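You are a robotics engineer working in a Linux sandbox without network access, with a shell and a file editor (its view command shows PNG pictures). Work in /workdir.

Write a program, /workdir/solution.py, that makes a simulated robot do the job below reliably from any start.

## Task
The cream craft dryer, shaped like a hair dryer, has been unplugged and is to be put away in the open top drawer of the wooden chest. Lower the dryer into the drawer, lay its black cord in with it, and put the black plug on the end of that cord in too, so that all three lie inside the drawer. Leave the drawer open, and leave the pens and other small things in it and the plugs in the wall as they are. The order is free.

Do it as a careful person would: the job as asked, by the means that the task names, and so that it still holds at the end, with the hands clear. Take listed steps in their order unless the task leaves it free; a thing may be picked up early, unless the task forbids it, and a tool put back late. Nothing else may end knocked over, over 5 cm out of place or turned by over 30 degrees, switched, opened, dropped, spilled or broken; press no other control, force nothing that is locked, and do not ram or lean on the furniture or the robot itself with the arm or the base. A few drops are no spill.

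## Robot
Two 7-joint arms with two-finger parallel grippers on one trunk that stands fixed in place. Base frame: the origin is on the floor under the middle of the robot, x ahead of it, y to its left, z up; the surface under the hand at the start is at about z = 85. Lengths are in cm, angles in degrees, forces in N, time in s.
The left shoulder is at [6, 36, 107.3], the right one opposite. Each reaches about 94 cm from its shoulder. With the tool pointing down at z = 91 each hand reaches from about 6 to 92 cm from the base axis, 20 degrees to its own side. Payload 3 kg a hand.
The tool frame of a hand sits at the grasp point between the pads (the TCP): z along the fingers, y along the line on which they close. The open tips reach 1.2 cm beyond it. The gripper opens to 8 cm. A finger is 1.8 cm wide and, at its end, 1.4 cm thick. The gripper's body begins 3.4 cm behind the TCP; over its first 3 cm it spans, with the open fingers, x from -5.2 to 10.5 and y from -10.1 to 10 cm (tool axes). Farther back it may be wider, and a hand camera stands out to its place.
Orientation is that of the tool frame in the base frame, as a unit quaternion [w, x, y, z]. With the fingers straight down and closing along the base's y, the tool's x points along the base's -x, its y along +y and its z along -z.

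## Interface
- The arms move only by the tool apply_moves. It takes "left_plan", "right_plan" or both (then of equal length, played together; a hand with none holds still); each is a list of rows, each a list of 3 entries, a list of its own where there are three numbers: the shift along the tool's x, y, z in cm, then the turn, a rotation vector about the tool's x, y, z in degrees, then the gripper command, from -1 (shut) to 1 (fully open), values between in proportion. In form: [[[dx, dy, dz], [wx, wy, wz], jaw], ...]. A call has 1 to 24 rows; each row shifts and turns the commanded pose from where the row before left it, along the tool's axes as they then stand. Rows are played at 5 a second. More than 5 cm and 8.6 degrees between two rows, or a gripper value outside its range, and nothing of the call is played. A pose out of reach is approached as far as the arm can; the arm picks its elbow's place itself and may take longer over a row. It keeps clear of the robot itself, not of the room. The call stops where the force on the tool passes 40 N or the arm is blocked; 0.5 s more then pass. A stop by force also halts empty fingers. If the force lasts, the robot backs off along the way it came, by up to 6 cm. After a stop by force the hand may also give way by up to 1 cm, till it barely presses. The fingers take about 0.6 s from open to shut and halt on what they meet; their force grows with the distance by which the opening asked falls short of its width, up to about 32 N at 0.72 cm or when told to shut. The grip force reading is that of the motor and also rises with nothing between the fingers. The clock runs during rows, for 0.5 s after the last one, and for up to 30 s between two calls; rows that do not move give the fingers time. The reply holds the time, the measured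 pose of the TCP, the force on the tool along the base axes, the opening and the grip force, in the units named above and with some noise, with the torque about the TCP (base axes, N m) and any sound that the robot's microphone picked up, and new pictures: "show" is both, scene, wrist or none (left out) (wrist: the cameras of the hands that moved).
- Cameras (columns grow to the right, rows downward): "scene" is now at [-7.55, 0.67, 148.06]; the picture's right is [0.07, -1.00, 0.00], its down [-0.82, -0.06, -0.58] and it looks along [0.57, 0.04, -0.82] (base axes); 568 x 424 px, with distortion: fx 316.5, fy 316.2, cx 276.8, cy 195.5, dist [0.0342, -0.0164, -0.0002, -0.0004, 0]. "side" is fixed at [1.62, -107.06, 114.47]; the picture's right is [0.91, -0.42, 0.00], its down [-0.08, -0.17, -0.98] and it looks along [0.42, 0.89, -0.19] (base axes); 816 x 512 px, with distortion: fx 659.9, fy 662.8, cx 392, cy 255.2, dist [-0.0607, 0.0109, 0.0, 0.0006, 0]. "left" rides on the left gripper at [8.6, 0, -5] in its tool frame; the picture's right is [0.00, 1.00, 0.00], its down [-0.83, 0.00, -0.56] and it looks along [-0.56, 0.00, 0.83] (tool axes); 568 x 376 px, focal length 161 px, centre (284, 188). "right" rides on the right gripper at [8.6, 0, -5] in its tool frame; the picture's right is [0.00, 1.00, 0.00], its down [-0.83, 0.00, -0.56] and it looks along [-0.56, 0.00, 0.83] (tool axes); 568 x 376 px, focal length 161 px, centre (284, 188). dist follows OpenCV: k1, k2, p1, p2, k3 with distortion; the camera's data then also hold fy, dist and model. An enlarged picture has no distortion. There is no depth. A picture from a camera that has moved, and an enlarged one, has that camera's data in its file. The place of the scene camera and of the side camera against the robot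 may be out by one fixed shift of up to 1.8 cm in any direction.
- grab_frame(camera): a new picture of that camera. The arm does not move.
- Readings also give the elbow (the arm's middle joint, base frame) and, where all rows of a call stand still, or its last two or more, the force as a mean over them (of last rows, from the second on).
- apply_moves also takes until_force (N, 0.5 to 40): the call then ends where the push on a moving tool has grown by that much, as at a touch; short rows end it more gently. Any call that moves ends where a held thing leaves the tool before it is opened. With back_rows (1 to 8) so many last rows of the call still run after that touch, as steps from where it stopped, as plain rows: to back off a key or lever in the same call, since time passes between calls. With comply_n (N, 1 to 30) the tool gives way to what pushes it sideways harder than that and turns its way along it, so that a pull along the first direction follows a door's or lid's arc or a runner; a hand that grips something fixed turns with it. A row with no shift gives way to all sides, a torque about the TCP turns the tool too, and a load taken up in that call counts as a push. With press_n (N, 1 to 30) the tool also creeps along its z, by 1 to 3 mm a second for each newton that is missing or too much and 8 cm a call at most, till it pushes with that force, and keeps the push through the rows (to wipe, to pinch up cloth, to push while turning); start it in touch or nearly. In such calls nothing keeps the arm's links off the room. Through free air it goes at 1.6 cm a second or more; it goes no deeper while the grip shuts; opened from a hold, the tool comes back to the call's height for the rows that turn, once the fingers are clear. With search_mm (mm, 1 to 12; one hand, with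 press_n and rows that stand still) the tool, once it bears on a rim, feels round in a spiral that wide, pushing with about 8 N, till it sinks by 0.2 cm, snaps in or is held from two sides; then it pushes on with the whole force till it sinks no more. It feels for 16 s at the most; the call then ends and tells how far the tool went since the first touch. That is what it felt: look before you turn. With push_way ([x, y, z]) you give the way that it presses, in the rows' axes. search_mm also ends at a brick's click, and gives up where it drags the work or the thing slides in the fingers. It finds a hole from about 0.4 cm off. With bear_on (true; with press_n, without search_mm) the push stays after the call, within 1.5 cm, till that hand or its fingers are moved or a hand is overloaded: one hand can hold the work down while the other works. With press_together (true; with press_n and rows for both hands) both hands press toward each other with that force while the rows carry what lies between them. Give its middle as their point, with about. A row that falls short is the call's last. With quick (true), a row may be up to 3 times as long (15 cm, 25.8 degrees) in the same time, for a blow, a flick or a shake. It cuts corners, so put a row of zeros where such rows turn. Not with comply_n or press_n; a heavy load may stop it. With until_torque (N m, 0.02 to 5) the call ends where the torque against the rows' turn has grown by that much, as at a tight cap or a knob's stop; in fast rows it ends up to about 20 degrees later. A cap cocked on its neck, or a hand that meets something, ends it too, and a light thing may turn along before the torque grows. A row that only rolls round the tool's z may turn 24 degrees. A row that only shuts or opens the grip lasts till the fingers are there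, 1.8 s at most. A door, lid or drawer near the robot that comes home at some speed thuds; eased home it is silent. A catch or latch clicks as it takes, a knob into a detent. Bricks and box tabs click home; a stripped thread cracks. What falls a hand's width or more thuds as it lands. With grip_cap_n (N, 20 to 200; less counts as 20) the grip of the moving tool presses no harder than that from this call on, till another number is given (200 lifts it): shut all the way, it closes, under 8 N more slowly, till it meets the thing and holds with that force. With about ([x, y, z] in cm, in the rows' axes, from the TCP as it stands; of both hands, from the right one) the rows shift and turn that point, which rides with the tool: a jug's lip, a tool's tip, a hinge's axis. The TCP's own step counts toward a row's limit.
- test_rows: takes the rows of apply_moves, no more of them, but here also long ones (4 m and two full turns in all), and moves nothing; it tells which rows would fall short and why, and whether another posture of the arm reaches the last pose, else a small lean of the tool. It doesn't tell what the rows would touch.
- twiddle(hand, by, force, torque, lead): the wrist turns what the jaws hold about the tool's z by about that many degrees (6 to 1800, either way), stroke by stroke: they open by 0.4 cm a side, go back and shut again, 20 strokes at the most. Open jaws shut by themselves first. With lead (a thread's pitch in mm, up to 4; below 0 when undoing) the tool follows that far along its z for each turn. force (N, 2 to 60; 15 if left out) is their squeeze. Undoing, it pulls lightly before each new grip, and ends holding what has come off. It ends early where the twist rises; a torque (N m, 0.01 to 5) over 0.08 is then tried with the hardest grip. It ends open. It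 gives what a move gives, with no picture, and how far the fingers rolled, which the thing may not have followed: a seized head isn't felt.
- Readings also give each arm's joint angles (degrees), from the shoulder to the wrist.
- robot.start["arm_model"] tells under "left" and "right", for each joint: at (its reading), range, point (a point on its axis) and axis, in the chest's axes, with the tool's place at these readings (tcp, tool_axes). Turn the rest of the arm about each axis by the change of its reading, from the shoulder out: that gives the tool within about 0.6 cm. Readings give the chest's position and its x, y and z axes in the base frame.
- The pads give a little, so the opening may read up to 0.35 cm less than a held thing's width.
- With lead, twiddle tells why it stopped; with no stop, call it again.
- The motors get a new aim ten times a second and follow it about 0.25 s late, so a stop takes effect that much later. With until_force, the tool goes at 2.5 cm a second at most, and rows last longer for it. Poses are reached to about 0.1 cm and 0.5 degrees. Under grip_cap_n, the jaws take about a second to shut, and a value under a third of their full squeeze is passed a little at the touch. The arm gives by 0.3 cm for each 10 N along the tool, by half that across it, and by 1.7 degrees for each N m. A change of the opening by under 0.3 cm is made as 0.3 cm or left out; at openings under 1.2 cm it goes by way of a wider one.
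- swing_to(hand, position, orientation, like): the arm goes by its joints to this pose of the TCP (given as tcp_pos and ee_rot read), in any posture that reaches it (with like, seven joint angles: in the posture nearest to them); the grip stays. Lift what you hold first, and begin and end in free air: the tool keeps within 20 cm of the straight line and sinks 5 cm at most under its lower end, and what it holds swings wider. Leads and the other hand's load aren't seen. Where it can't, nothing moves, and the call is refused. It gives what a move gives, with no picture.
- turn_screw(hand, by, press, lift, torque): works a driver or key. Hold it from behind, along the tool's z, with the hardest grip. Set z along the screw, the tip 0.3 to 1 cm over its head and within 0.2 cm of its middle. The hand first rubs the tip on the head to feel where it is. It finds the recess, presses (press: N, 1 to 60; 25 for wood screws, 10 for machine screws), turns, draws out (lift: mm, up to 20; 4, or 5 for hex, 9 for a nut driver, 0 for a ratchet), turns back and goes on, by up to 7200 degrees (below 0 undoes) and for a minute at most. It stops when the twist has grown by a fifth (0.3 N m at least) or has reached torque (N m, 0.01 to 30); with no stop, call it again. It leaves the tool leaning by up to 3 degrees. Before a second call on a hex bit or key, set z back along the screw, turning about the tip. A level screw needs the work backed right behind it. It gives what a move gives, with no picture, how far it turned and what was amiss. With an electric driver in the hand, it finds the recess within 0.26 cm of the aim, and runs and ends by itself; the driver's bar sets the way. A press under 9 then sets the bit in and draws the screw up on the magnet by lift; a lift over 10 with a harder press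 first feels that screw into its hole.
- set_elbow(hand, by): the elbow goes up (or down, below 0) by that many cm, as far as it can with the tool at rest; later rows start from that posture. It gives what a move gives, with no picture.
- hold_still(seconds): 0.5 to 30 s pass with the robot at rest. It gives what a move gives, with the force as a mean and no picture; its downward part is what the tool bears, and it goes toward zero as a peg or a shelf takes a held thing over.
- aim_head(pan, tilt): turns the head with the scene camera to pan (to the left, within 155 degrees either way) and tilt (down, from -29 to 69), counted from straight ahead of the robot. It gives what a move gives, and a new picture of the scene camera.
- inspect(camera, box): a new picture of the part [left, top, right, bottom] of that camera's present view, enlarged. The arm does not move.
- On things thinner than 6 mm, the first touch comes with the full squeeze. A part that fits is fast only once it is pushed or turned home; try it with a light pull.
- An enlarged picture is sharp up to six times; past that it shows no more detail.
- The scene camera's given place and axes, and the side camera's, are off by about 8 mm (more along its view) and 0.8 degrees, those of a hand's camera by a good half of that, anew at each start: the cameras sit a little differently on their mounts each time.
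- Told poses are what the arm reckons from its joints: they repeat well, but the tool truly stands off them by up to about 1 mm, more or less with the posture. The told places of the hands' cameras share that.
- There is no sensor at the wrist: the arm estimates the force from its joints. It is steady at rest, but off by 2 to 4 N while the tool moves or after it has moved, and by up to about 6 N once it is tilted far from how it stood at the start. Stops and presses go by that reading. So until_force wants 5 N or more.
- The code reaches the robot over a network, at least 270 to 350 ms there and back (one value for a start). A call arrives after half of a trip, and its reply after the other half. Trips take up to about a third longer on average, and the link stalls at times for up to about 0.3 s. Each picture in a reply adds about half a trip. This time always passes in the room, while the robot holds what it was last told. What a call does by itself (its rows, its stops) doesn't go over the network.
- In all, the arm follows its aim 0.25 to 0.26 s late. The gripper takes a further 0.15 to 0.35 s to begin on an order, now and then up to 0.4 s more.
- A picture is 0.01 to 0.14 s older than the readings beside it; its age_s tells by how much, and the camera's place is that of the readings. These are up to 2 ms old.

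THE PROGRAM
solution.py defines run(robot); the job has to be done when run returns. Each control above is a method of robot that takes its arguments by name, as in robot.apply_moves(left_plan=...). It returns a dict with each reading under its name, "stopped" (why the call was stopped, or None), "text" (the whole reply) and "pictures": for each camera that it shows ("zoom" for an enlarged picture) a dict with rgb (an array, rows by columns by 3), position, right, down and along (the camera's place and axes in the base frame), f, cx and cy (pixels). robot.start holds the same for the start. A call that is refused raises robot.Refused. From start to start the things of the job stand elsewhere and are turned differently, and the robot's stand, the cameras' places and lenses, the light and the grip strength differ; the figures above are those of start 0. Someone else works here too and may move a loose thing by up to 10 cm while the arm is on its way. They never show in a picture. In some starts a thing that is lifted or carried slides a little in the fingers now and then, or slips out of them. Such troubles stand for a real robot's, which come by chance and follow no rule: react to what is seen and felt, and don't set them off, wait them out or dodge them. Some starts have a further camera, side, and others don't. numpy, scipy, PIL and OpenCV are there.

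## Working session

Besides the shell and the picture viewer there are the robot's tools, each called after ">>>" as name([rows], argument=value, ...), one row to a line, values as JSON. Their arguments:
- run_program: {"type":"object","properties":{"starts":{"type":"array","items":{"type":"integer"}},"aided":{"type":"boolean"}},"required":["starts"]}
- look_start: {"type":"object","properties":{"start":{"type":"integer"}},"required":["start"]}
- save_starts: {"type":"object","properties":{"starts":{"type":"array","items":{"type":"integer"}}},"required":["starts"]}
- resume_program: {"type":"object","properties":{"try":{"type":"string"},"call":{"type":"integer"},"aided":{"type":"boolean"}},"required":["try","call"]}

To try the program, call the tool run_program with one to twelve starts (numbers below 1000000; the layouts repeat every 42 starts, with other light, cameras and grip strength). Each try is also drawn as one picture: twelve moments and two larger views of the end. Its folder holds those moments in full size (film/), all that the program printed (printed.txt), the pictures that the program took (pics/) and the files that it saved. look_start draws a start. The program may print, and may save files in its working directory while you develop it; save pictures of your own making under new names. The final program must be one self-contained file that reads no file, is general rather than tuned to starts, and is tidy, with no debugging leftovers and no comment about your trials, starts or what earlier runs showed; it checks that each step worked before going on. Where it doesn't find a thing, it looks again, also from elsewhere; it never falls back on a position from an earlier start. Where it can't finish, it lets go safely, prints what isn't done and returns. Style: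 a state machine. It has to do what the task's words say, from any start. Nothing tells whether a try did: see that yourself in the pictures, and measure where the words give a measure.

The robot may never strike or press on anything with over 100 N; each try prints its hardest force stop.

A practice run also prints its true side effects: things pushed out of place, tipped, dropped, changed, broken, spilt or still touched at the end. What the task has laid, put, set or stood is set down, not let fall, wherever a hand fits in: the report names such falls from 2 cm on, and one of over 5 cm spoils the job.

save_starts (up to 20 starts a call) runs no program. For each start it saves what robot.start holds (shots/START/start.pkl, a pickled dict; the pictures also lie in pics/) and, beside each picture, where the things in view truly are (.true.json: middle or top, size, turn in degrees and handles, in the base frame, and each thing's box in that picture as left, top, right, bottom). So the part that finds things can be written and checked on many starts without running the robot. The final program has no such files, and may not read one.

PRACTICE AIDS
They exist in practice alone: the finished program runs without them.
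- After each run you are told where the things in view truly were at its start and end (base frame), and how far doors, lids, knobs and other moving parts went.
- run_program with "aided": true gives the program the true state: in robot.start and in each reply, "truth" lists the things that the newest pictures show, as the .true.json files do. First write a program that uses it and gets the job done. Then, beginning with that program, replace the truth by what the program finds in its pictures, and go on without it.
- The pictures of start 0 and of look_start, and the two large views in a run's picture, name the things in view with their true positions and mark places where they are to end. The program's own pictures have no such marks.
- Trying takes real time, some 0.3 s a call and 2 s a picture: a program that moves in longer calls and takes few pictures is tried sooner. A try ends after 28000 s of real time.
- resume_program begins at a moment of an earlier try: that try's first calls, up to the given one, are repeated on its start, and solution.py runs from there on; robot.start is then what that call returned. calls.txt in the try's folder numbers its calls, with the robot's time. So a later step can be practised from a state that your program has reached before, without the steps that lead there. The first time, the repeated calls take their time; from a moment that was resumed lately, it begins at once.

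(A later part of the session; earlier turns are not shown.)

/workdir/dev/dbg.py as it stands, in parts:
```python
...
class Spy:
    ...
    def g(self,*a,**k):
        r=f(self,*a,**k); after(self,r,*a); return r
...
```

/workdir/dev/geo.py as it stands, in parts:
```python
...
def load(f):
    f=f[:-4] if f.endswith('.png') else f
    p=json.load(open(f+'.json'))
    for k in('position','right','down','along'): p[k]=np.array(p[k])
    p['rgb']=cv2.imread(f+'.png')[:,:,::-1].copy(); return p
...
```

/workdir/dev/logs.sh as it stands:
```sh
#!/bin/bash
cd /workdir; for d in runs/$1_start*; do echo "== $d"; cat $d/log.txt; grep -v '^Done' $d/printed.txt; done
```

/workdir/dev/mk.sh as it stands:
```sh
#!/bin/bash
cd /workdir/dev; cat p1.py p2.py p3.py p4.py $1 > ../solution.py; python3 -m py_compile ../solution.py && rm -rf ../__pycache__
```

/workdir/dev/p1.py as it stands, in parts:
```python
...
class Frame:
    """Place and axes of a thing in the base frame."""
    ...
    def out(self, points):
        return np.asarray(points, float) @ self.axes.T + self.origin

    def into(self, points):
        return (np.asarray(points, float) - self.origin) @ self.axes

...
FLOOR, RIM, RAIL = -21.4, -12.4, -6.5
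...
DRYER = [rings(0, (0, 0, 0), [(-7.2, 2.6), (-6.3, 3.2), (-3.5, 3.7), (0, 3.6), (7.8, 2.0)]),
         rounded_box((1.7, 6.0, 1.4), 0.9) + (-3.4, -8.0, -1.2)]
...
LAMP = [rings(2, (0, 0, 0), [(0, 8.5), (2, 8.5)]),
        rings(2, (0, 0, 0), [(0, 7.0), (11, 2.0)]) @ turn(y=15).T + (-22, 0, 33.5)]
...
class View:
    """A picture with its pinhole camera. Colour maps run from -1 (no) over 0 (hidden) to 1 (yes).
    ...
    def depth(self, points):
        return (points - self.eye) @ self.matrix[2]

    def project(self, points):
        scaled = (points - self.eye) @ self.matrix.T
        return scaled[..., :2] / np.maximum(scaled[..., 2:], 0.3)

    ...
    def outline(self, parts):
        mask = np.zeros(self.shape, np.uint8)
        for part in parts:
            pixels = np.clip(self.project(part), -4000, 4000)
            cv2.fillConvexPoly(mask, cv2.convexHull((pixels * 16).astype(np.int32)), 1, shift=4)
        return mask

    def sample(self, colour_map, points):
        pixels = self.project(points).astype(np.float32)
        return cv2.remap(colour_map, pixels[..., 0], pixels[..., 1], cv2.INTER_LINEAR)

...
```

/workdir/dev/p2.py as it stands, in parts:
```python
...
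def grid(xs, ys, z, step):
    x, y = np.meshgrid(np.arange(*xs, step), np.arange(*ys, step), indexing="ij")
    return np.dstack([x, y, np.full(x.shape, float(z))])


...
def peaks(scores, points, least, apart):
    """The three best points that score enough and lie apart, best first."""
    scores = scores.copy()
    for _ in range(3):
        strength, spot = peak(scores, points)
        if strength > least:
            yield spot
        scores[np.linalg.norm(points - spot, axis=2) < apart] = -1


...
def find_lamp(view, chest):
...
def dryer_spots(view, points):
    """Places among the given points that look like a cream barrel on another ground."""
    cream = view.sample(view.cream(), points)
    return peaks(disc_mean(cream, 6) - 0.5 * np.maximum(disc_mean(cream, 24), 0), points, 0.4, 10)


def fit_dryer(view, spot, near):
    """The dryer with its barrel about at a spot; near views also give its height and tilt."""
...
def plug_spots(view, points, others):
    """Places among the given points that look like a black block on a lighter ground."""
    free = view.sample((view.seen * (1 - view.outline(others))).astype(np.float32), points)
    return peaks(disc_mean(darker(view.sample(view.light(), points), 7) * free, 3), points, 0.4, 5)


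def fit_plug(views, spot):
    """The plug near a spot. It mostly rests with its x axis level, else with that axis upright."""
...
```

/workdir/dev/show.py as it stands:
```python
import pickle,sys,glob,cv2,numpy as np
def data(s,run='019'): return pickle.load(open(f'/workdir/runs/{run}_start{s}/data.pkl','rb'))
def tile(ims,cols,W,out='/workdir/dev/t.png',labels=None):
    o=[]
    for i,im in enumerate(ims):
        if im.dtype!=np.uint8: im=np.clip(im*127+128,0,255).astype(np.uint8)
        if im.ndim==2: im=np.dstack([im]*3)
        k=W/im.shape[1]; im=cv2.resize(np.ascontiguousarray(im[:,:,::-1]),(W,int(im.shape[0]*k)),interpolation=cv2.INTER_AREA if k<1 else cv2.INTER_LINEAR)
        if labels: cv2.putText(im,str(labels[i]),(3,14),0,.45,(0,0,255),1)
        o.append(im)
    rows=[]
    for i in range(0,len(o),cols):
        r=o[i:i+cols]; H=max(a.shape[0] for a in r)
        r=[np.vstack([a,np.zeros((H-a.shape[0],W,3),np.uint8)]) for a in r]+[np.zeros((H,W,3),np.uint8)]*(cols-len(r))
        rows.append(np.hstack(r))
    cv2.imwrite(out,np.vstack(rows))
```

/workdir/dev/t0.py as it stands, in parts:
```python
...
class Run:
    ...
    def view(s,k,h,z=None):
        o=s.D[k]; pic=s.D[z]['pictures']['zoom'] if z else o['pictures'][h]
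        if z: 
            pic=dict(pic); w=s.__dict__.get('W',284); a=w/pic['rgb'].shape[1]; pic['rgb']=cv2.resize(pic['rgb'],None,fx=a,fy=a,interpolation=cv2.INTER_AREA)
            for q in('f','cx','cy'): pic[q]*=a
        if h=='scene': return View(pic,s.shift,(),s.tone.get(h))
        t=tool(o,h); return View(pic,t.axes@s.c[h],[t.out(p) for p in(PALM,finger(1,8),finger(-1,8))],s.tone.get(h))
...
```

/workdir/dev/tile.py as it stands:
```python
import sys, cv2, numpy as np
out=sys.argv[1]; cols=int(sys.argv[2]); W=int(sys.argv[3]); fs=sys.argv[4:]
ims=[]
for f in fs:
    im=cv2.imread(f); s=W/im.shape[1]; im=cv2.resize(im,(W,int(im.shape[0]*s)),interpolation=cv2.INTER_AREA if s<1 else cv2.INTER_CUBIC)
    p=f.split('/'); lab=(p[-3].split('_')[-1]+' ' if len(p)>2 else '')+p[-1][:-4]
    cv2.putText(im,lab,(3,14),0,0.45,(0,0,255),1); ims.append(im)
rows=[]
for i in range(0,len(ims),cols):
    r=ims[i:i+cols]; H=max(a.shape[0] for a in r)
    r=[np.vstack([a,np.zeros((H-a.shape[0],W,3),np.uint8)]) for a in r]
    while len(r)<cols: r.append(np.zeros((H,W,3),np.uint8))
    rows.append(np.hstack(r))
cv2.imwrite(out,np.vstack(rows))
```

```bash
cd /workdir/dev; cat > t8.py <<'EOF'
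from t0 import *
import t0
vals=[]
_s=t0.surround
def sur(*a): v=_s(*a); vals.append(round(float(v),2)); return v
t0.surround=sur
for n in S:
    r=Run(n); c=r.chest; g=lambda h:c.out(grid((-4,42),(-45,45),h,.5)); vals.clear()
    v=r.view('scene','scene'); out=[]
    for k,h in (('scene','scene'),('over','right'),('dryerA','right'),('dryerB','right'),('dryerC','right')):
        w=r.view(k,h); sp=list(dryer_spots(w,g(5.5))); d=fit_dryer(w,sp[0],h!='scene') if sp else None
        out.append((len(sp),d and round(np.linalg.norm(d.origin-r.dryer.origin),1)))
    print(n,out,vals); vals.clear(); out=[]
    P=np.array(r.T['craft dryer plug']['centre']); lamp=find_lamp(v,c); oth=[r.dryer.out(p) for p in DRYER]+[lamp.out(p) for p in LAMP]
    for k,h,z in (('scene','scene','scene_plug'),('over','left',None),('plug8','left','plug8z'),('plug4','left','plug4z')):
        w=r.view(k,h); sp=list(plug_spots(w,g(2.8),oth)); e=[round(np.linalg.norm(s-P),1) for s in sp]
        p=fit_plug([r.view(k,h,z)],sp[int(np.argmin(e))]) if z and sp else None
        out.append((e,p and round(np.linalg.norm(p.origin-P),1)))
    print('   ',out,vals)
EOF
python3 t8.py 2>&1 | sed 's/np.float64(\([^)]*\))/\1/g'
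```

```text
4 [(3, 0.5), (3, None), (3, 0.3), (3, 0.1), (3, 0.3)] [-0.93, -0.84, -0.91, -0.78, -0.54]
    [([2.4], 1.7), ([23.5, 1.4, 32.1], None), ([1.4], 0.8), ([1.0], 0.9)] [0.02, 0.02, 0.04]
5 [(3, 0.7), (3, 1.3), (2, 0.3), (3, 0.2), (3, 0.6)] [-0.93, -0.95, -0.9, -0.76, -0.64]
    [([54.9, 1.5, 54.8], 1.5), ([32.4, 0.8, 24.4], None), ([0.8], 0.6), ([1.5], 0.6)] [0.03, 0.03, 0.03]
6 [(3, 1.0), (3, None), (2, 0.2), (3, 0.1), (3, 0.1)] [-0.93, -0.98, -0.88, -0.78, -0.58]
    [([62.8, 61.2, 1.5], 1.3), ([52.2, 45.7, 42.5], None), ([0.9, 26.0], 1.0), ([0.9, 23.1], 0.7)] [0.12, 0.12, 0.14]
9 [(3, 0.4), (2, None), (3, 0.2), (3, 0.2), (3, 0.1)] [-0.94, -0.97, -0.92, -0.81, -0.64]
    [([3.3, 57.4, 61.8], 1.7), ([45.3, 39.7, 36.1], None), ([1.1, 6.4], 0.7), ([1.1], 0.8)] [0.02, 0.03, 0.03]
13 [(3, 1.0), (3, None), (3, 0.2), (3, 0.2), (3, 0.2)] [-0.9, -0.9, -0.87, -0.74, -0.54]
    [([1.5, 62.3, 72.1], 1.5), ([41.2, 0.9, 43.4], None), ([0.9], 1.1), ([0.9, 21.4], 1.3)] [0.17, 0.26, 0.28]
16 [(3, None), (3, 0.7), (3, 0.2), (3, 0.1), (3, 0.2)] [0.16, -0.95, -0.91, -0.75, -0.51]
    [([2.0, 66.9, 64.6], 2.1), ([41.9, 40.6, 36.8], None), ([1.4, 25.6], 1.0), ([1.4, 23.8], 1.2)] [0.04, 0.06, 0.05]
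19 [(3, 0.6), (2, None), (2, 0.3), (3, 0.2), (3, 0.2)] [-0.93, -0.99, -0.91, -0.81, -0.6]
    [([1.5, 69.8, 54.2], 1.4), ([1.1, 42.9, 38.5], None), ([1.1, 22.8], 0.7), ([1.1, 4.3], 0.9)] [0.09, 0.09, 0.1]
26 [(3, None), (3, 0.9), (3, 0.2), (3, 0.2), (3, 0.3)] [0.16, -0.91, -0.86, -0.72, -0.48]
    [([2.8, 60.9, 61.4], 2.3), ([41.4, 1.1, 53.4], None), ([1.0, 16.5], 0.5), ([1.1], 0.7)] [0.08, 0.02, 0.03]
30 [(3, 0.5), (3, 0.8), (3, 0.3), (3, 0.1), (3, 0.1)] [-0.92, -0.97, -0.91, -0.77, -0.54]
    [([2.3, 71.2, 65.8], 2.4), ([33.5, 17.7, 0.8], None), ([], None), ([], None)] [0.05]
33 [(3, None), (3, 1.0), (3, 0.2), (3, 0.1), (3, 0.2)] [0.17, -0.95, -0.91, -0.76, -0.5]
    [([1.1, 36.3, 35.6], 0.4), ([18.4, 46.9, 51.9], None), ([0.8, 25.2, 32.4], 0.8), ([1.0], 1.0)] [0.09, 0.06, 0.07]
```

```bash
cd /workdir/dev; python3 - <<'EOF'
s=open('p1.py').read()
s=s.replace('''        for part in parts:
            pixels = np.clip(self.project(part), -4000, 4000)
            cv2.fillConvexPoly(mask, cv2.convexHull((pixels * 16).astype(np.int32)), 1, shift=4)
''','''        for part in parts:
            if self.depth(part).max() > 0:
                pixels = np.clip(self.project(part), -4000, 4000)
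                cv2.fillConvexPoly(mask, cv2.convexHull((pixels * 16).astype(np.int32)), 1, shift=4)
''')
open('p1.py','w').write(s)
EOF
cat > t9.py <<'EOF'
from t0 import *
ims=[]
for n in (5,6,9,33):
    r=Run(n); c=r.chest; g=lambda h:c.out(grid((-4,42),(-45,45),h,.5))
    v=r.view('scene','scene'); lamp=find_lamp(v,c); oth=[r.dryer.out(p) for p in DRYER]+[lamp.out(p) for p in LAMP]
    for k,h in (('scene','scene'),('over','left')):
        w=r.view(k,h); pts=g(2.8); im=w.sample(w.rgb,pts).clip(0,255).astype(np.uint8); im=cv2.resize(im,None,fx=3,fy=3)
        for i,s in enumerate(plug_spots(w,pts,oth)):
            q=(c.into(s)-[-4,-45,0])*6; cv2.circle(im,(int(q[1]),int(q[0])),14,(255,0,0),1); cv2.putText(im,str(i),(int(q[1])-25,int(q[0])),0,.5,(255,0,0))
        ims.append(im[::-1,::-1])
tile(ims,2,540)
EOF
python3 t9.py
```

```text
(no output)
```

View /workdir/dev/t.png

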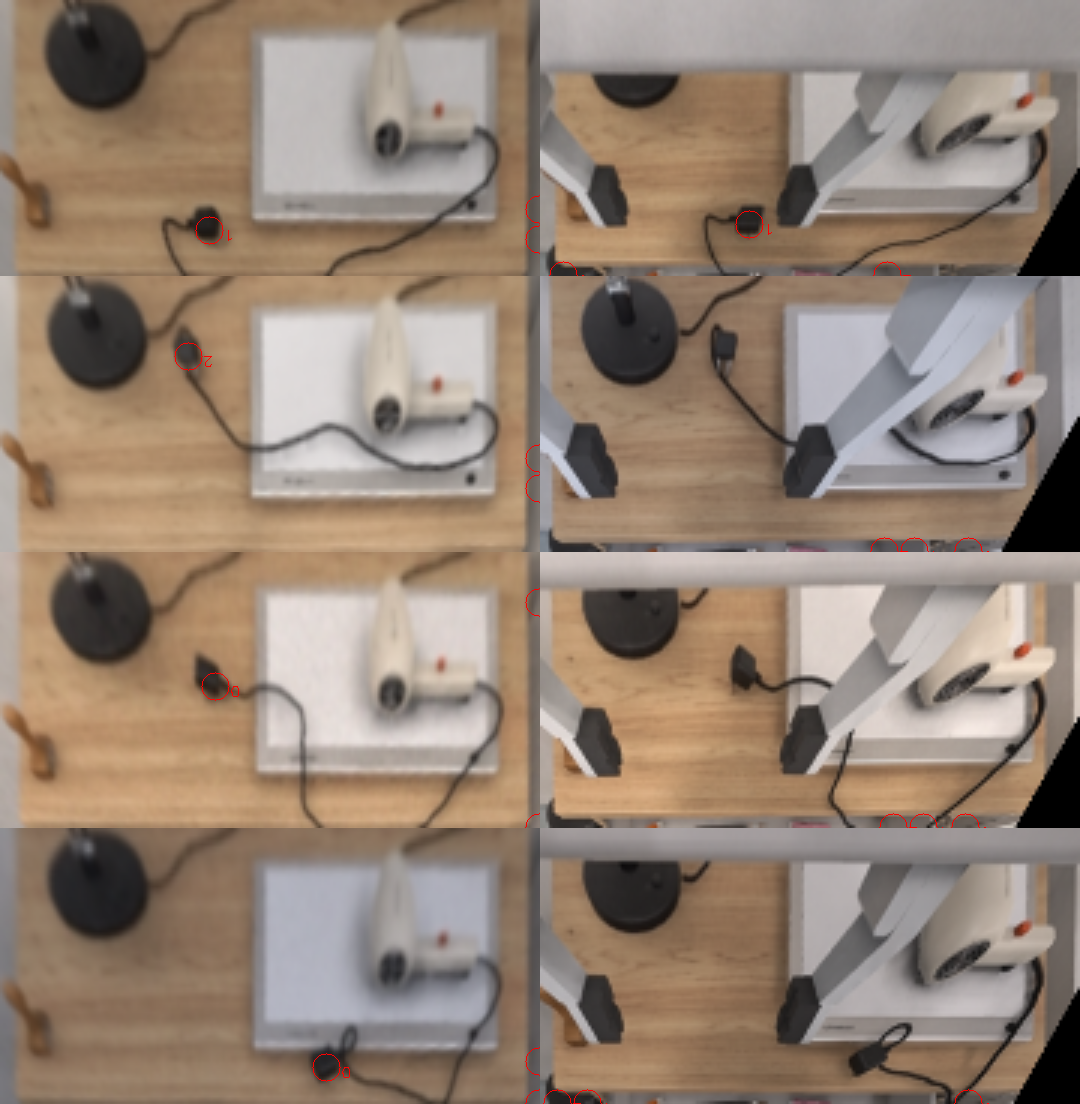

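```bash
cd /workdir/dev; python3 - <<'EOF'
s=open('p2.py').read()
s=s.replace('''    """The three best points that score enough and lie apart, best first."""
    scores = scores.copy()
    for _ in range(3):
''','''    """The best few points of a grid, away from its border, that score enough and lie apart."""
    scores, points = scores[5:-5, 5:-5].copy(), points[5:-5, 5:-5]
    for _ in range(5):
''')
open('p2.py','w').write(s)
EOF
python3 t8.py 2>&1 | sed 's/np.float64(\([^)]*\))/\1/g'; ./mk.sh dbg.py
```

```text
4 [(3, 0.5), (3, None), (3, 0.3), (5, 0.1), (5, 0.3)] [-0.93, -0.95, -0.91, -0.78, -0.54]
    [([2.4], 1.7), ([1.4], None), ([1.4], 0.8), ([1.0], 0.9)] [0.02, 0.02, 0.04]
5 [(4, 0.7), (3, 1.3), (2, 0.3), (2, 0.2), (5, 0.6)] [-0.93, -0.95, -0.9, -0.76, -0.64]
    [([1.5, 42.9], 1.5), ([0.8, 49.6], None), ([0.8], 0.6), ([1.5], 0.6)] [0.03, 0.03, 0.03]
6 [(3, 1.0), (3, None), (2, 0.2), (4, 0.1), (5, 0.1)] [-0.93, -0.98, -0.88, -0.78, -0.58]
    [([1.5], 1.3), ([1.3, 51.4], None), ([0.9], 1.0), ([0.9, 23.1], 0.7)] [0.12, 0.12, 0.14]
9 [(3, 0.4), (2, None), (2, 0.2), (3, 0.2), (5, 0.1)] [-0.94, -0.97, -0.92, -0.81, -0.64]
    [([3.3], 1.7), ([1.7, 47.0], None), ([1.1, 6.4], 0.7), ([1.1], 0.8)] [0.02, 0.03, 0.03]
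13 [(3, 1.0), (2, None), (3, 0.2), (4, 0.2), (5, 0.2)] [-0.9, -0.9, -0.87, -0.74, -0.54]
    [([1.5], 1.5), ([0.9, 38.9, 56.1], None), ([0.9], 1.1), ([0.9], 1.3)] [0.17, 0.26, 0.28]
16 [(4, 0.5), (3, 0.7), (3, 0.2), (5, 0.1), (5, 0.2)] [-0.93, -0.95, -0.91, -0.75, -0.51]
    [([2.0, 51.4], 2.1), ([1.3], None), ([1.4], 1.0), ([1.4], 1.2)] [0.04, 0.06, 0.05]
19 [(3, 0.6), (2, None), (2, 0.3), (2, 0.2), (5, 0.2)] [-0.93, -0.99, -0.91, -0.81, -0.6]
    [([1.5, 54.2], 1.4), ([1.1], None), ([1.1], 0.7), ([1.1, 4.3], 0.9)] [0.09, 0.09, 0.1]
26 [(3, 0.8), (3, 0.9), (4, 0.2), (2, 0.2), (5, 0.3)] [-0.87, -0.91, -0.86, -0.72, -0.48]
    [([2.8], 2.3), ([1.1, 36.0, 53.5], None), ([1.0, 16.5], 0.5), ([1.1], 0.7)] [0.08, 0.02, 0.03]
30 [(4, 0.5), (3, 0.8), (4, 0.3), (5, 0.1), (5, 0.1)] [-0.92, -0.97, -0.91, -0.77, -0.54]
    [([2.3, 53.2], 2.4), ([0.8, 60.6], None), ([1.0], 1.4), ([1.1], 1.3)] [0.05, 0.08, 0.09]
33 [(4, 0.7), (3, 1.0), (4, 0.2), (4, 0.1), (5, 0.2)] [-0.92, -0.95, -0.91, -0.76, -0.5]
    [([1.1], 0.4), ([0.9, 31.9], None), ([0.8, 25.2, 32.4], 0.8), ([1.0], 1.0)] [0.09, 0.06, 0.07]
```

>>> run_program(starts=[0,13,30,33,16,19], aided=true)

```text
start 0: the program ran to its end; ended at 156 s after 62 calls; force stops 2, the hardest at 40 N; side effects: none; picture: runs/021_start0/film.png
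truly, at the start (base frame, cm): craft dryer middle [77.5, -15.1, 90.9], turned 0.0 degrees; top craft chest drawer inside top [49.2, 10.0, 63.6], turned -90.0 degrees; craft dryer cord middle [58.2, -11.3, 84.8]; craft dryer plug middle [56.4, 14.1, 87.1], turned 18.0 degrees; light box power button middle [63.8, -24.5, 87.2], slid to -0.0 (shut 0.0, open 0.2); dryer switch middle [73.8, -17.8, 91.5], slid to 0.0 (shut 0.0, open 1.4); light box middle [77.8, -8.0, 86.1], turned -90.0 degrees; rubber stamp middle [65.0, 50.0, 88.9], turned 0.0 degrees; desk lamp middle [80.9, 40.0, 107.8], turned -90.0 degrees; desk lamp switch middle [88.1, 35.3, 87.2], slid to -0.0 (shut 0.0, open 0.2); eraser middle [51.9, -17.1, 64.1], turned -91.0 degrees; desk fan vanes middle [81.1, -59.0, 111.5], turned to 0.0 degrees (shut 0.0, open 180.0); desk fan speed dial middle [78.3, -59.0, 89.7], turned to 0.0 degrees (shut 0.0, open 120.0); desk fan middle [85.3, -59.0, 104.9], turned -90.0 degrees; highlighter middle [61.1, -5.3, 64.4], turned -95.0 degrees
truly, at the end (base frame, cm): craft dryer middle [48.8, -13.4, 67.2], turned -1.0 degrees; top craft chest drawer inside top [49.2, 10.0, 63.6], turned -90.0 degrees; craft dryer cord middle [39.3, -9.0, 65.6]; craft dryer plug middle [45.9, 9.4, 65.9], turned 25.0 degrees; rubber stamp middle [65.0, 50.0, 88.9], turned 0.0 degrees
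truly, parts that move: light box power button slides from 0 (shut) to 2 (open) mm: -0 at the start, -0 to -0 on the way, -0 at the end; dryer switch slides from 0 (shut) to 14 (open) mm: 0 at the start, 0 to 0 on the way, 0 at the end; desk lamp switch slides from 0 (shut) to 2 (open) mm: -0 at the start, -0 to -0 on the way, -0 at the end; desk fan vanes turns from 0 (shut) to 180 (open) degrees: 0 at the start, 0 to 0 on the way, 0 at the end; desk fan speed dial turns from 0 (shut) to 120 (open) degrees: 0 at the start, 0 to 0 on the way, 0 at the end; top craft chest drawer slides from 0 (shut) to 393 (open) mm: 300 at the start, 300 to 300 on the way, 300 at the end; middle craft chest drawer slides from 0 (shut) to 393 (open) mm: 0 at the start, 0 to 0 on the way, 0 at the end
Done: the dryer, its cord and its plug lie inside the drawer.

start 13: the program ran to its end; ended at 226 s after 98 calls; force stops 0; side effects: none; picture: runs/021_start13/film.png
truly, at the start (base frame, cm): craft dryer middle [77.5, -15.1, 90.9], turned 0.0 degrees; top craft chest drawer inside top [49.2, 10.0, 63.6], turned -90.0 degrees; craft dryer cord middle [75.7, 2.3, 87.3]; craft dryer plug middle [87.2, 27.3, 86.9], turned 89.0 degrees; light box power button middle [63.8, -24.5, 87.2], slid to -0.0 (shut 0.0, open 0.2); dryer switch middle [73.8, -17.8, 91.5], slid to 0.0 (shut 0.0, open 1.4); rubber stamp middle [65.0, 50.0, 88.9], turned 0.0 degrees; desk lamp middle [80.9, 40.0, 107.8], turned -90.0 degrees; light box middle [77.8, -8.0, 86.1], turned -90.0 degrees; top craft chest drawer middle [42.5, 10.0, 68.1], slid to 30.0 (shut 0.0, open 39.3); art brush middle [61.3, 18.5, 64.0], turned -89.0 degrees; pencil middle [40.5, 31.2, 63.9], turned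 -121.0 degrees; eraser middle [60.8, 42.0, 64.1], turned -61.0 degrees
truly, at the end (base frame, cm): craft dryer middle [49.2, -13.2, 67.2], turned 0.0 degrees; top craft chest drawer inside top [49.2, 10.0, 63.6], turned -90.0 degrees; craft dryer cord middle [41.3, 5.0, 64.5]; craft dryer plug middle [46.1, 32.1, 65.5], turned 102.0 degrees; rubber stamp middle [65.0, 50.0, 88.9], turned 0.0 degrees
truly, parts that move: light box power button slides from 0 (shut) to 2 (open) mm: -0 at the start, -0 to -0 on the way, -0 at the end; dryer switch slides from 0 (shut) to 14 (open) mm: 0 at the start, 0 to 0 on the way, 0 at the end; top craft chest drawer slides from 0 (shut) to 393 (open) mm: 300 at the start, 300 to 300 on the way, 300 at the end; desk lamp switch slides from 0 (shut) to 2 (open) mm: -0 at the start, -0 to -0 on the way, -0 at the end; middle craft chest drawer slides from 0 (shut) to 393 (open) mm: 0 at the start, 0 to 0 on the way, 0 at the end
Done: the dryer, its cord and its plug lie inside the drawer.

start 30: the program ran to its end; ended at 161 s after 65 calls; force stops 0; side effects: dryer plug was dropped, not set down; craft dryer plug was let fall 29 cm into its place; picture: runs/021_start30/film.png
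truly, at the start (base frame, cm): craft dryer middle [77.5, -15.1, 90.9], turned 0.0 degrees; top craft chest drawer inside top [49.2, 10.0, 63.6], turned -90.0 degrees; craft dryer cord middle [57.5, -1.0, 85.1]; craft dryer plug middle [57.2, 29.4, 87.2], turned -149.0 degrees; light box power button middle [63.8, -24.5, 87.2], slid to -0.0 (shut 0.0, open 0.2); dryer switch middle [73.8, -17.8, 91.5], slid to 0.0 (shut 0.0, open 1.4); light box middle [77.8, -8.0, 86.1], turned -90.0 degrees; desk fan vanes middle [81.1, -59.0, 111.5], turned to 0.0 degrees (shut 0.0, open 180.0); rubber stamp middle [65.0, 50.0, 88.9], turned 0.0 degrees; eraser middle [51.9, -17.1, 64.1], turned -91.0 degrees
truly, at the end (base frame, cm): craft dryer middle [49.2, -13.0, 67.2], turned 7.0 degrees; top craft chest drawer inside top [49.2, 10.0, 63.6], turned -90.0 degrees; craft dryer cord middle [39.0, 3.1, 64.2]; craft dryer plug middle [49.2, 31.7, 66.0], turned -177.0 degrees; rubber stamp middle [65.0, 50.0, 88.9], turned 0.0 degrees
truly, parts that move: light box power button slides from 0 (shut) to 2 (open) mm: -0 at the start, -0 to -0 on the way, -0 at the end; dryer switch slides from 0 (shut) to 14 (open) mm: 0 at the start, 0 to 0 on the way, 0 at the end; desk fan vanes turns from 0 (shut) to 180 (open) degrees: 0 at the start, 0 to 0 on the way, 0 at the end; top craft chest drawer slides from 0 (shut) to 393 (open) mm: 300 at the start, 300 to 300 on the way, 300 at the end; desk lamp switch slides from 0 (shut) to 2 (open) mm: -0 at the start, -0 to -0 on the way, -0 at the end; middle craft chest drawer slides from 0 (shut) to 393 (open) mm: 0 at the start, 0 to 0 on the way, 0 at the end
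Done: the dryer, its cord and its plug lie inside the drawer.

start 33: the program ran to its end; ended at 143 s after 57 calls; force stops 0; side effects: none; picture: runs/021_start33/film.png
truly, at the start (base frame, cm): craft dryer middle [77.5, -15.1, 90.9], turned 0.0 degrees; top craft chest drawer inside top [49.2, 10.0, 63.6], turned -90.0 degrees; craft dryer cord middle [57.7, -18.4, 84.6]; craft dryer plug middle [57.8, 0.6, 87.1], turned 26.0 degrees; light box power button middle [63.8, -24.5, 87.2], slid to -0.0 (shut 0.0, open 0.2); dryer switch middle [73.8, -17.8, 91.5], slid to 0.0 (shut 0.0, open 1.4); light box middle [77.8, -8.0, 86.1], turned -90.0 degrees; top craft chest drawer middle [42.5, 10.0, 68.1], slid to 30.0 (shut 0.0, open 39.3); desk fan vanes middle [81.1, -59.0, 111.5], turned to 0.0 degrees (shut 0.0, open 180.0); rubber stamp middle [65.0, 50.0, 88.9], turned 0.0 degrees; desk fan speed dial middle [78.3, -59.0, 89.7], turned to 0.0 degrees (shut 0.0, open 120.0); eraser middle [51.9, -17.1, 64.1], turned -91.0 degrees; pencil middle [40.5, 31.2, 63.9], turned -121.0 degrees; desk fan middle [85.3, -59.0, 104.9], turned -90.0 degrees; marker pen middle [50.4, 4.4, 64.5], turned -88.0 degrees
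truly, at the end (base frame, cm): craft dryer middle [49.1, -13.4, 67.2], turned 0.0 degrees; top craft chest drawer inside top [49.2, 10.0, 63.6], turned -90.0 degrees; craft dryer cord middle [41.4, -5.0, 65.9]; craft dryer plug middle [51.1, 13.4, 65.5], turned 12.0 degrees; rubber stamp middle [65.0, 50.0, 88.9], turned 0.0 degrees
truly, parts that move: light box power button slides from 0 (shut) to 2 (open) mm: -0 at the start, -0 to -0 on the way, -0 at the end; dryer switch slides from 0 (shut) to 14 (open) mm: 0 at the start, 0 to 0 on the way, 0 at the end; top craft chest drawer slides from 0 (shut) to 393 (open) mm: 300 at the start, 300 to 300 on the way, 300 at the end; desk fan vanes turns from 0 (shut) to 180 (open) degrees: 0 at the start, 0 to 0 on the way, 0 at the end; desk fan speed dial turns from 0 (shut) to 120 (open) degrees: 0 at the start, 0 to 0 on the way, 0 at the end; desk lamp switch slides from 0 (shut) to 2 (open) mm: -0 at the start, -0 to -0 on the way, -0 at the end; middle craft chest drawer slides from 0 (shut) to 393 (open) mm: 0 at the start, 0 to 0 on the way, 0 at the end
Done: the dryer, its cord and its plug lie inside the drawer.

start 16: the program ran to its end; ended at 157 s after 64 calls; force stops 0; side effects: none; picture: runs/021_start16/film.png
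truly, at the start (base frame, cm): craft dryer middle [77.5, -10.1, 90.9], turned 0.0 degrees; top craft chest drawer inside top [49.2, 15.0, 63.6], turned -90.0 degrees; craft dryer cord middle [68.3, 3.1, 88.8]; craft dryer plug middle [84.2, 28.1, 86.8], turned 77.0 degrees; light box power button middle [63.8, -19.5, 87.2], slid to -0.0 (shut 0.0, open 0.2); dryer switch middle [73.8, -12.8, 91.5], slid to 0.0 (shut 0.0, open 1.4); rubber stamp middle [65.0, 55.0, 88.9], turned 0.0 degrees; desk lamp middle [80.9, 45.0, 107.8], turned -90.0 degrees; light box middle [77.8, -3.0, 86.1], turned -90.0 degrees; desk lamp switch middle [88.1, 40.3, 87.2], slid to -0.0 (shut 0.0, open 0.2); desk fan vanes middle [81.1, -54.0, 111.5], turned to 0.0 degrees (shut 0.0, open 180.0)
truly, at the end (base frame, cm): craft dryer middle [48.4, -7.7, 67.2], turned 1.0 degrees; top craft chest drawer inside top [49.2, 15.0, 63.6], turned -90.0 degrees; craft dryer cord middle [36.4, 6.0, 66.6]; craft dryer plug middle [43.2, 40.8, 65.3], turned 55.0 degrees; rubber stamp middle [65.0, 55.0, 88.9], turned 0.0 degrees; pencil middle [36.9, 38.2, 63.9], turned -110.0 degrees
truly, parts that move: light box power button slides from 0 (shut) to 2 (open) mm: -0 at the start, -0 to -0 on the way, -0 at the end; dryer switch slides from 0 (shut) to 14 (open) mm: 0 at the start, 0 to 0 on the way, 0 at the end; desk lamp switch slides from 0 (shut) to 2 (open) mm: -0 at the start, -0 to -0 on the way, -0 at the end; desk fan vanes turns from 0 (shut) to 180 (open) degrees: 0 at the start, 0 to 0 on the way, 0 at the end; top craft chest drawer slides from 0 (shut) to 393 (open) mm: 300 at the start, 300 to 300 on the way, 300 at the end; middle craft chest drawer slides from 0 (shut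) to 393 (open) mm: 0 at the start, 0 to 0 on the way, 0 at the end
Done: the dryer, its cord and its plug lie inside the drawer.

start 19: the program ran to its end; ended at 125 s after 49 calls; force stops 0; side effects: none; picture: runs/021_start19/film.png
truly, at the start (base frame, cm): craft dryer middle [77.5, -5.1, 90.9], turned 0.0 degrees; top craft chest drawer inside top [49.2, 20.0, 63.6], turned -90.0 degrees; craft dryer cord middle [67.2, 10.0, 87.5]; craft dryer plug middle [86.8, 34.9, 87.1], turned -102.0 degrees; light box power button middle [63.8, -14.5, 87.2], slid to -0.0 (shut 0.0, open 0.2); dryer switch middle [73.8, -7.8, 91.5], slid to 0.0 (shut 0.0, open 1.4); light box middle [77.8, 2.0, 86.1], turned -90.0 degrees; rubber stamp middle [65.0, 60.0, 88.9], turned 0.0 degrees; desk lamp middle [80.9, 50.0, 107.8], turned -90.0 degrees; eraser middle [51.9, -7.1, 64.1], turned -91.0 degrees; light box plug middle [103.8, -14.0, 100.0], turned -90.0 degrees; light box cord middle [100.0, -9.0, 87.8]; desk fan vanes middle [81.1, -49.0, 111.5], turned to 0.0 degrees (shut 0.0, open 180.0); pencil middle [40.5, 41.2, 63.9], turned -121.0 degrees; top craft chest drawer middle [42.5, 20.0, 68.1], slid to 30.0 (shut 0.0, open 39.3); highlighter middle [61.1, 4.7, 64.4], turned -95.0 degrees
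truly, at the end (base frame, cm): craft dryer middle [49.2, -3.1, 67.2], turned 1.0 degrees; top craft chest drawer inside top [49.2, 20.0, 63.6], turned -90.0 degrees; craft dryer cord middle [37.4, 14.0, 64.8]; craft dryer plug middle [49.3, 46.9, 65.7], turned -80.0 degrees; rubber stamp middle [65.0, 60.0, 88.9], turned 0.0 degrees; pencil middle [40.5, 41.2, 63.9], turned -121.0 degrees
truly, parts that move: light box power button slides from 0 (shut) to 2 (open) mm: -0 at the start, -0 to -0 on the way, -0 at the end; dryer switch slides from 0 (shut) to 14 (open) mm: 0 at the start, 0 to 0 on the way, 0 at the end; desk fan vanes turns from 0 (shut) to 180 (open) degrees: 0 at the start, 0 to 0 on the way, 0 at the end; top craft chest drawer slides from 0 (shut) to 393 (open) mm: 300 at the start, 300 to 300 on the way, 300 at the end; desk lamp switch slides from 0 (shut) to 2 (open) mm: -0 at the start, -0 to -0 on the way, -0 at the end
Done: the dryer, its cord and its plug lie inside the drawer.
```

```bash
cd /workdir/dev; ./logs.sh 021
```

```text
== runs/021_start0
  plug (1.1 4.0 2.4|-72 0 0) off [-0.  -0.1  0.3] w 3.57 
  dryer (22.1 -20.1 6.5|-10 14 -4) off [0.1 0.  0.3] w 7.18 
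  STOP 39 103.1 stopped in row 12 (left hand): the force on the tool passed  ('l', [-10.8, 22.5, -9.9], [-0.6, -0.5, -3.2], 3.57) ('r', [-8.1, -18.3, -9.9], [0.7, 1.6, -2.7], 7.18)
  STOP 40 104.7 stopped in row 1 (left hand): the force on the tool changed  ('l', [-10.8, 22.3, -9.9], [-0.5, -0.3, -2.3], 3.57) ('r', [-8.1, -18.2, -9.9], [0.8, 2.3, -3.1], 7.18)
  STOP 41 106.3 stopped in row 1 (left hand): the force on the tool changed  ('l', [-10.7, 22.0, -10.0], [-2.9, -1.6, -4.8], 3.57) ('r', [-8.1, -18.3, -10.0], [0.1, 1.9, -2.6], 7.18)
  STOP 42 107.9 stopped in row 1 (left hand): the force on the tool passed i ('l', [-10.6, 21.5, -10.2], [-0.4, -1.8, -2.0], 3.57) ('r', [-8.0, -18.3, -10.1], [0.3, 2.1, -1.7], 7.18)
  STOP 43 109.6 stopped in row 1 (left hand): the force on the tool changed  ('l', [-10.5, 21.1, -10.2], [-4.3, -0.4, -3.0], 3.57) ('r', [-8.0, -18.2, -10.2], [0.2, 2.6, -2.8], 7.18)
  STOP 44 111.5 stopped in row 2 (left hand): the force on the tool changed  ('l', [-10.5, 19.7, -10.3], [-2.4, -2.0, -3.6], 3.57) ('r', [-7.8, -18.2, -10.3], [0.4, 1.0, -3.0], 7.18)
  rel l (-10.9 -1.2 -19.0|-71 0 0) gate -13 
  rel r (-6.8 -18.3 -16.9|0 14 -2) gate -10 
  d p SURVEY@13 p p p p TAKE_P@30 d d TAKE_D@37 CARRY@38 LOWER@39 LOWER@40 LOWER@41 LOWER@42 LOWER@43 LOWER@44 LOWER@45 SET_DO@55 CHECK@62 t=156
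  END cordtop 69.6 plug (-9.4 -0.7 -19.1|) ok
== runs/021_start13
  plug (32.6 16.7 3.6|-185 15 25) off [ 0.2 -0.5  1.5] w 3.84 
  STOP 54 113.5 stopped in row 10 (left hand): the held thing left the tool; ('l', [22.9, 14.1, 6.7], [1.7, -0.2, -0.8], 1.19)
  plug (28.4 16.4 3.2|0 5 20) off [ 1.  -0.3  1.2] w 3.77 
  dryer (22.4 -20.4 6.5|-0 14 0) off [0.1 0.2 0.3] w 7.17 
  rel l (-7.7 21.6 -17.8|1 -4 0) gate -10 
  rel r (-5.6 -18.3 -16.3|-1 6 -0) gate -10 
  d p SURVEY@13 !p TAKE_P@18 p FIND@21 !p TAKE_P@26 p FIND@29 !p TAKE_P@34 p FIND@37 p p p p TAKE_P@57 p FIND@61 p p TAKE_P@71 d d TAKE_D@78 CARRY@79 LOWER@80 SET_DO@91 CHECK@98 t=226
  END cordtop 66.4 plug (-8.9 21.5 -19.5|) ok
== runs/021_start16
  plug (29.4 14.4 3.5|-12 5 20) off [ 0.5 -0.   1.6] w 4.14 
  dryer (22.2 -19.7 6.6|-1 14 0) off [ 0.  -0.1  0.4] w 7.18 
  rel l (-7.7 22.7 -17.5|-12 -4 -0) gate -10 
  rel r (-6.8 -17.3 -17.1|-0 14 1) gate -10  pencil1 4.1 11;
  d p SURVEY@13 p p p p p p TAKE_P@37 d d TAKE_D@44 CARRY@45 LOWER@46 SET_DO@57 CHECK@64 t=157
  END pencil1 4.1 11; cordtop 73.6 plug (-12.0 26.2 -19.7|) ok
== runs/021_start19
  plug (32.0 14.7 2.7|-12 10 10) off [ 0.3 -0.1  0.5] w 3.82 
  dryer (22.4 -20.3 6.6|-0 14 0) off [0.2 0.1 0.4] w 7.18 
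  rel l (-5.8 26.7 -18.7|-11 0 -0) gate -10 
  rel r (-5.9 -18.3 -17.1|0 14 0) gate -10 
  d p SURVEY@13 p p TAKE_P@23 d d TAKE_D@30 CARRY@31 LOWER@32 SET_DO@42 CHECK@49 t=125
  END cordtop 68.7 plug (-5.9 26.6 -19.3|) ok
== runs/021_start30
  plug (3.1 19.8 1.9|-89 0 15) off [ 0.1 -0.2 -0.4] w 4.61 
  dryer (22.2 -19.5 6.5|0 14 0) off [ 0.1 -0.   0.3] w 7.18 
  STOP 35 84.1 stopped in row 10 (left hand): the held thing left the tool; ('l', [-8.6, 22.8, 9.2], [-0.9, -0.4, 1.9], 2.57) ('r', [-6.2, -17.3, 9.1], [3.5, 0.9, -2.3], 7.18)
  rel r (-5.7 -17.3 -17.1|0 6 -0) gate -10 
  d p SURVEY@13 p p p TAKE_P@27 d d TAKE_D@34 CARRY@35 CARRY@38 p FIND@41 TAKE_P@43 !p !p !p !p !p p FIND@51 CARRY@52 LOWER@53 SET_DO@58 CHECK@65 t=161
  END cordtop 66.0 plug (-6.0 22.3 -19.0|) ok
== runs/021_start33
  plug (2.7 -9.4 2.3|-64 0 0) off [ 0.1 -0.   0.2] w 3.56 
  dryer (22.3 -20.0 6.6|-6 14 0) off [0.1 0.  0.4] w 7.18 
  STOP 33 90.3 stopped in row 14 (left hand): the force on the tool changed ('l', [-10.4, 22.8, -10.1], [-2.6, 1.0, -0.6], 3.54) ('r', [-7.3, -18.3, -10.2], [-0.6, 1.5, -3.3], 7.18)
  STOP 34 91.8 stopped in row 1 (left hand): the force on the tool changed  ('l', [-10.3, 22.2, -10.2], [-5.2, 1.9, -4.0], 3.54) ('r', [-7.2, -18.3, -10.3], [-0.4, 0.6, -4.1], 7.18)
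  STOP 35 93.4 stopped in row 1 (left hand): the force on the tool changed  ('l', [-10.4, 22.5, -10.2], [-3.9, 0.0, -0.6], 3.54) ('r', [-7.2, -18.3, -10.3], [0.1, 1.9, -4.3], 7.18)
  STOP 36 95.0 stopped in row 1 (left hand): the force on the tool changed  ('l', [-10.2, 22.2, -10.3], [-5.2, -0.9, -1.5], 3.54) ('r', [-7.1, -18.3, -10.4], [-0.8, 2.4, -4.6], 7.18)
  STOP 37 96.6 stopped in row 1 (left hand): the force on the tool changed  ('l', [-10.2, 21.9, -10.3], [-3.2, -0.9, -1.8], 3.54) ('r', [-7.0, -18.3, -10.4], [-0.8, 1.6, -4.6], 7.18)
  STOP 38 98.8 stopped in row 2 (left hand): the force on the tool changed  ('l', [-10.2, 19.9, -10.5], [-3.6, -0.5, -1.1], 3.54) ('r', [-6.9, -18.3, -10.6], [0.0, 1.2, -4.1], 7.18)
  rel l (-10.7 -2.3 -17.2|-63 -0 -0) gate -12 
  rel r (-5.8 -18.2 -16.9|-0 6 2) gate -10  marker pen 5.9 -39;
  d p SURVEY@13 p p TAKE_P@24 d d TAKE_D@31 CARRY@32 LOWER@33 LOWER@34 LOWER@35 LOWER@36 LOWER@37 LOWER@38 LOWER@39 SET_DO@50 CHECK@57 t=143
  END marker pen 5.9 -39; cordtop 68.4 plug (-4.2 3.4 -19.5|) ok
```

```bash
cd /workdir/dev; ls ../runs/021_start30/film; sed -n 22,37p ../runs/021_start30/calls.txt; python3 tile.py t.png 5 320 $(ls ../runs/021_start30/pics/*zoom.png | sed -n '1,4p') $(ls ../runs/021_start13/pics/*zoom.png | sed -n '2p;8,11p;13,14p') $(ls ../runs/021_start16/pics/*zoom.png | sed -n '1,2p;6,7p')
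```

```text
00_0s.png
01_11s.png
02_26s.png
03_42s.png
04_60s.png
05_74s.png
06_84s.png
07_103s.png
08_111s.png
09_129s.png
10_149s.png
11_161s.png
22 42.8 s grab_frame
23 43.2 s inspect
24 45.9 s apply_moves
25 49.2 s apply_moves
26 51.0 s apply_moves
27 53.6 s apply_moves
28 59.6 s apply_moves
29 60.0 s grab_frame
30 63.4 s apply_moves
31 63.7 s grab_frame
32 68.6 s apply_moves
33 70.8 s apply_moves
34 74.0 s apply_moves
35 84.1 s apply_moves
36 96.2 s apply_moves
37 97.9 s apply_moves
```

View /workdir/dev/t.png

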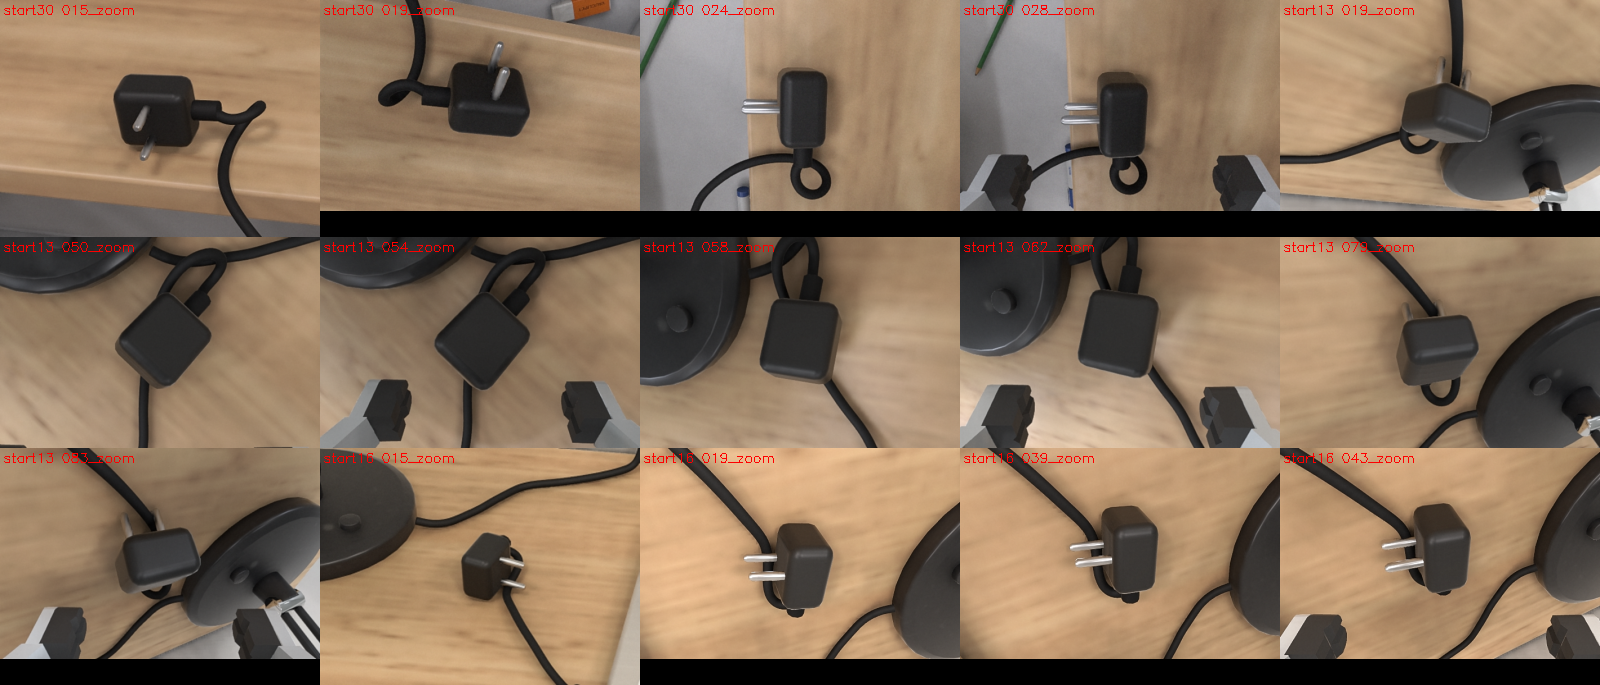

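```bash
cd /workdir/dev; python3 tile.py t.png 2 760 ../runs/021_start30/film/0[5-6]*.png; python3 -c "
import cv2;print(cv2.imread('../runs/021_start30/film/06_84s.png').shape)"
```

```text
(400, 640, 3)
```

View /workdir/dev/t.png

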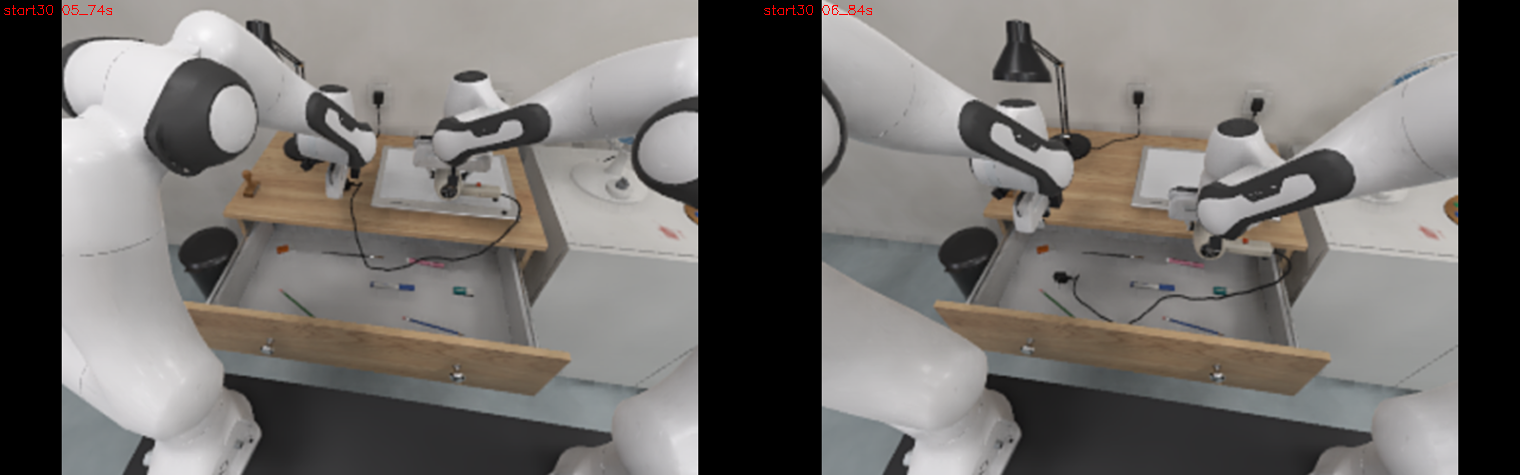

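```bash
cd /workdir/dev; cat > ends.py <<'EOF'
from show import *
run=sys.argv[1]; ims=[]; labs=[]
ds=[f'../runs/{run}_start{n}' for n in sys.argv[2:]] or sorted(glob.glob(f'../runs/{run}_start*'),key=lambda d:int(d.split('start')[1]))
exec(open('p1.py').read()+open('p2.py').read())
for d in ds:
    V=pickle.load(open(d+'/views.pkl','rb'))['views']; vs,c,o,t=V[-1]; c=Frame(*c); v=View(*vs[1][1])
    pts=c.out(grid((-34,10),(-46,46),FLOOR+1,.2)); ims.append(v.sample(v.rgb,pts).clip(0,255).astype(np.uint8)[::-1,::-1]); labs.append(d.split('start')[1])
tile(ims,3,460,labels=labs)
EOF
python3 ends.py 021
```

```text
(no output)
```

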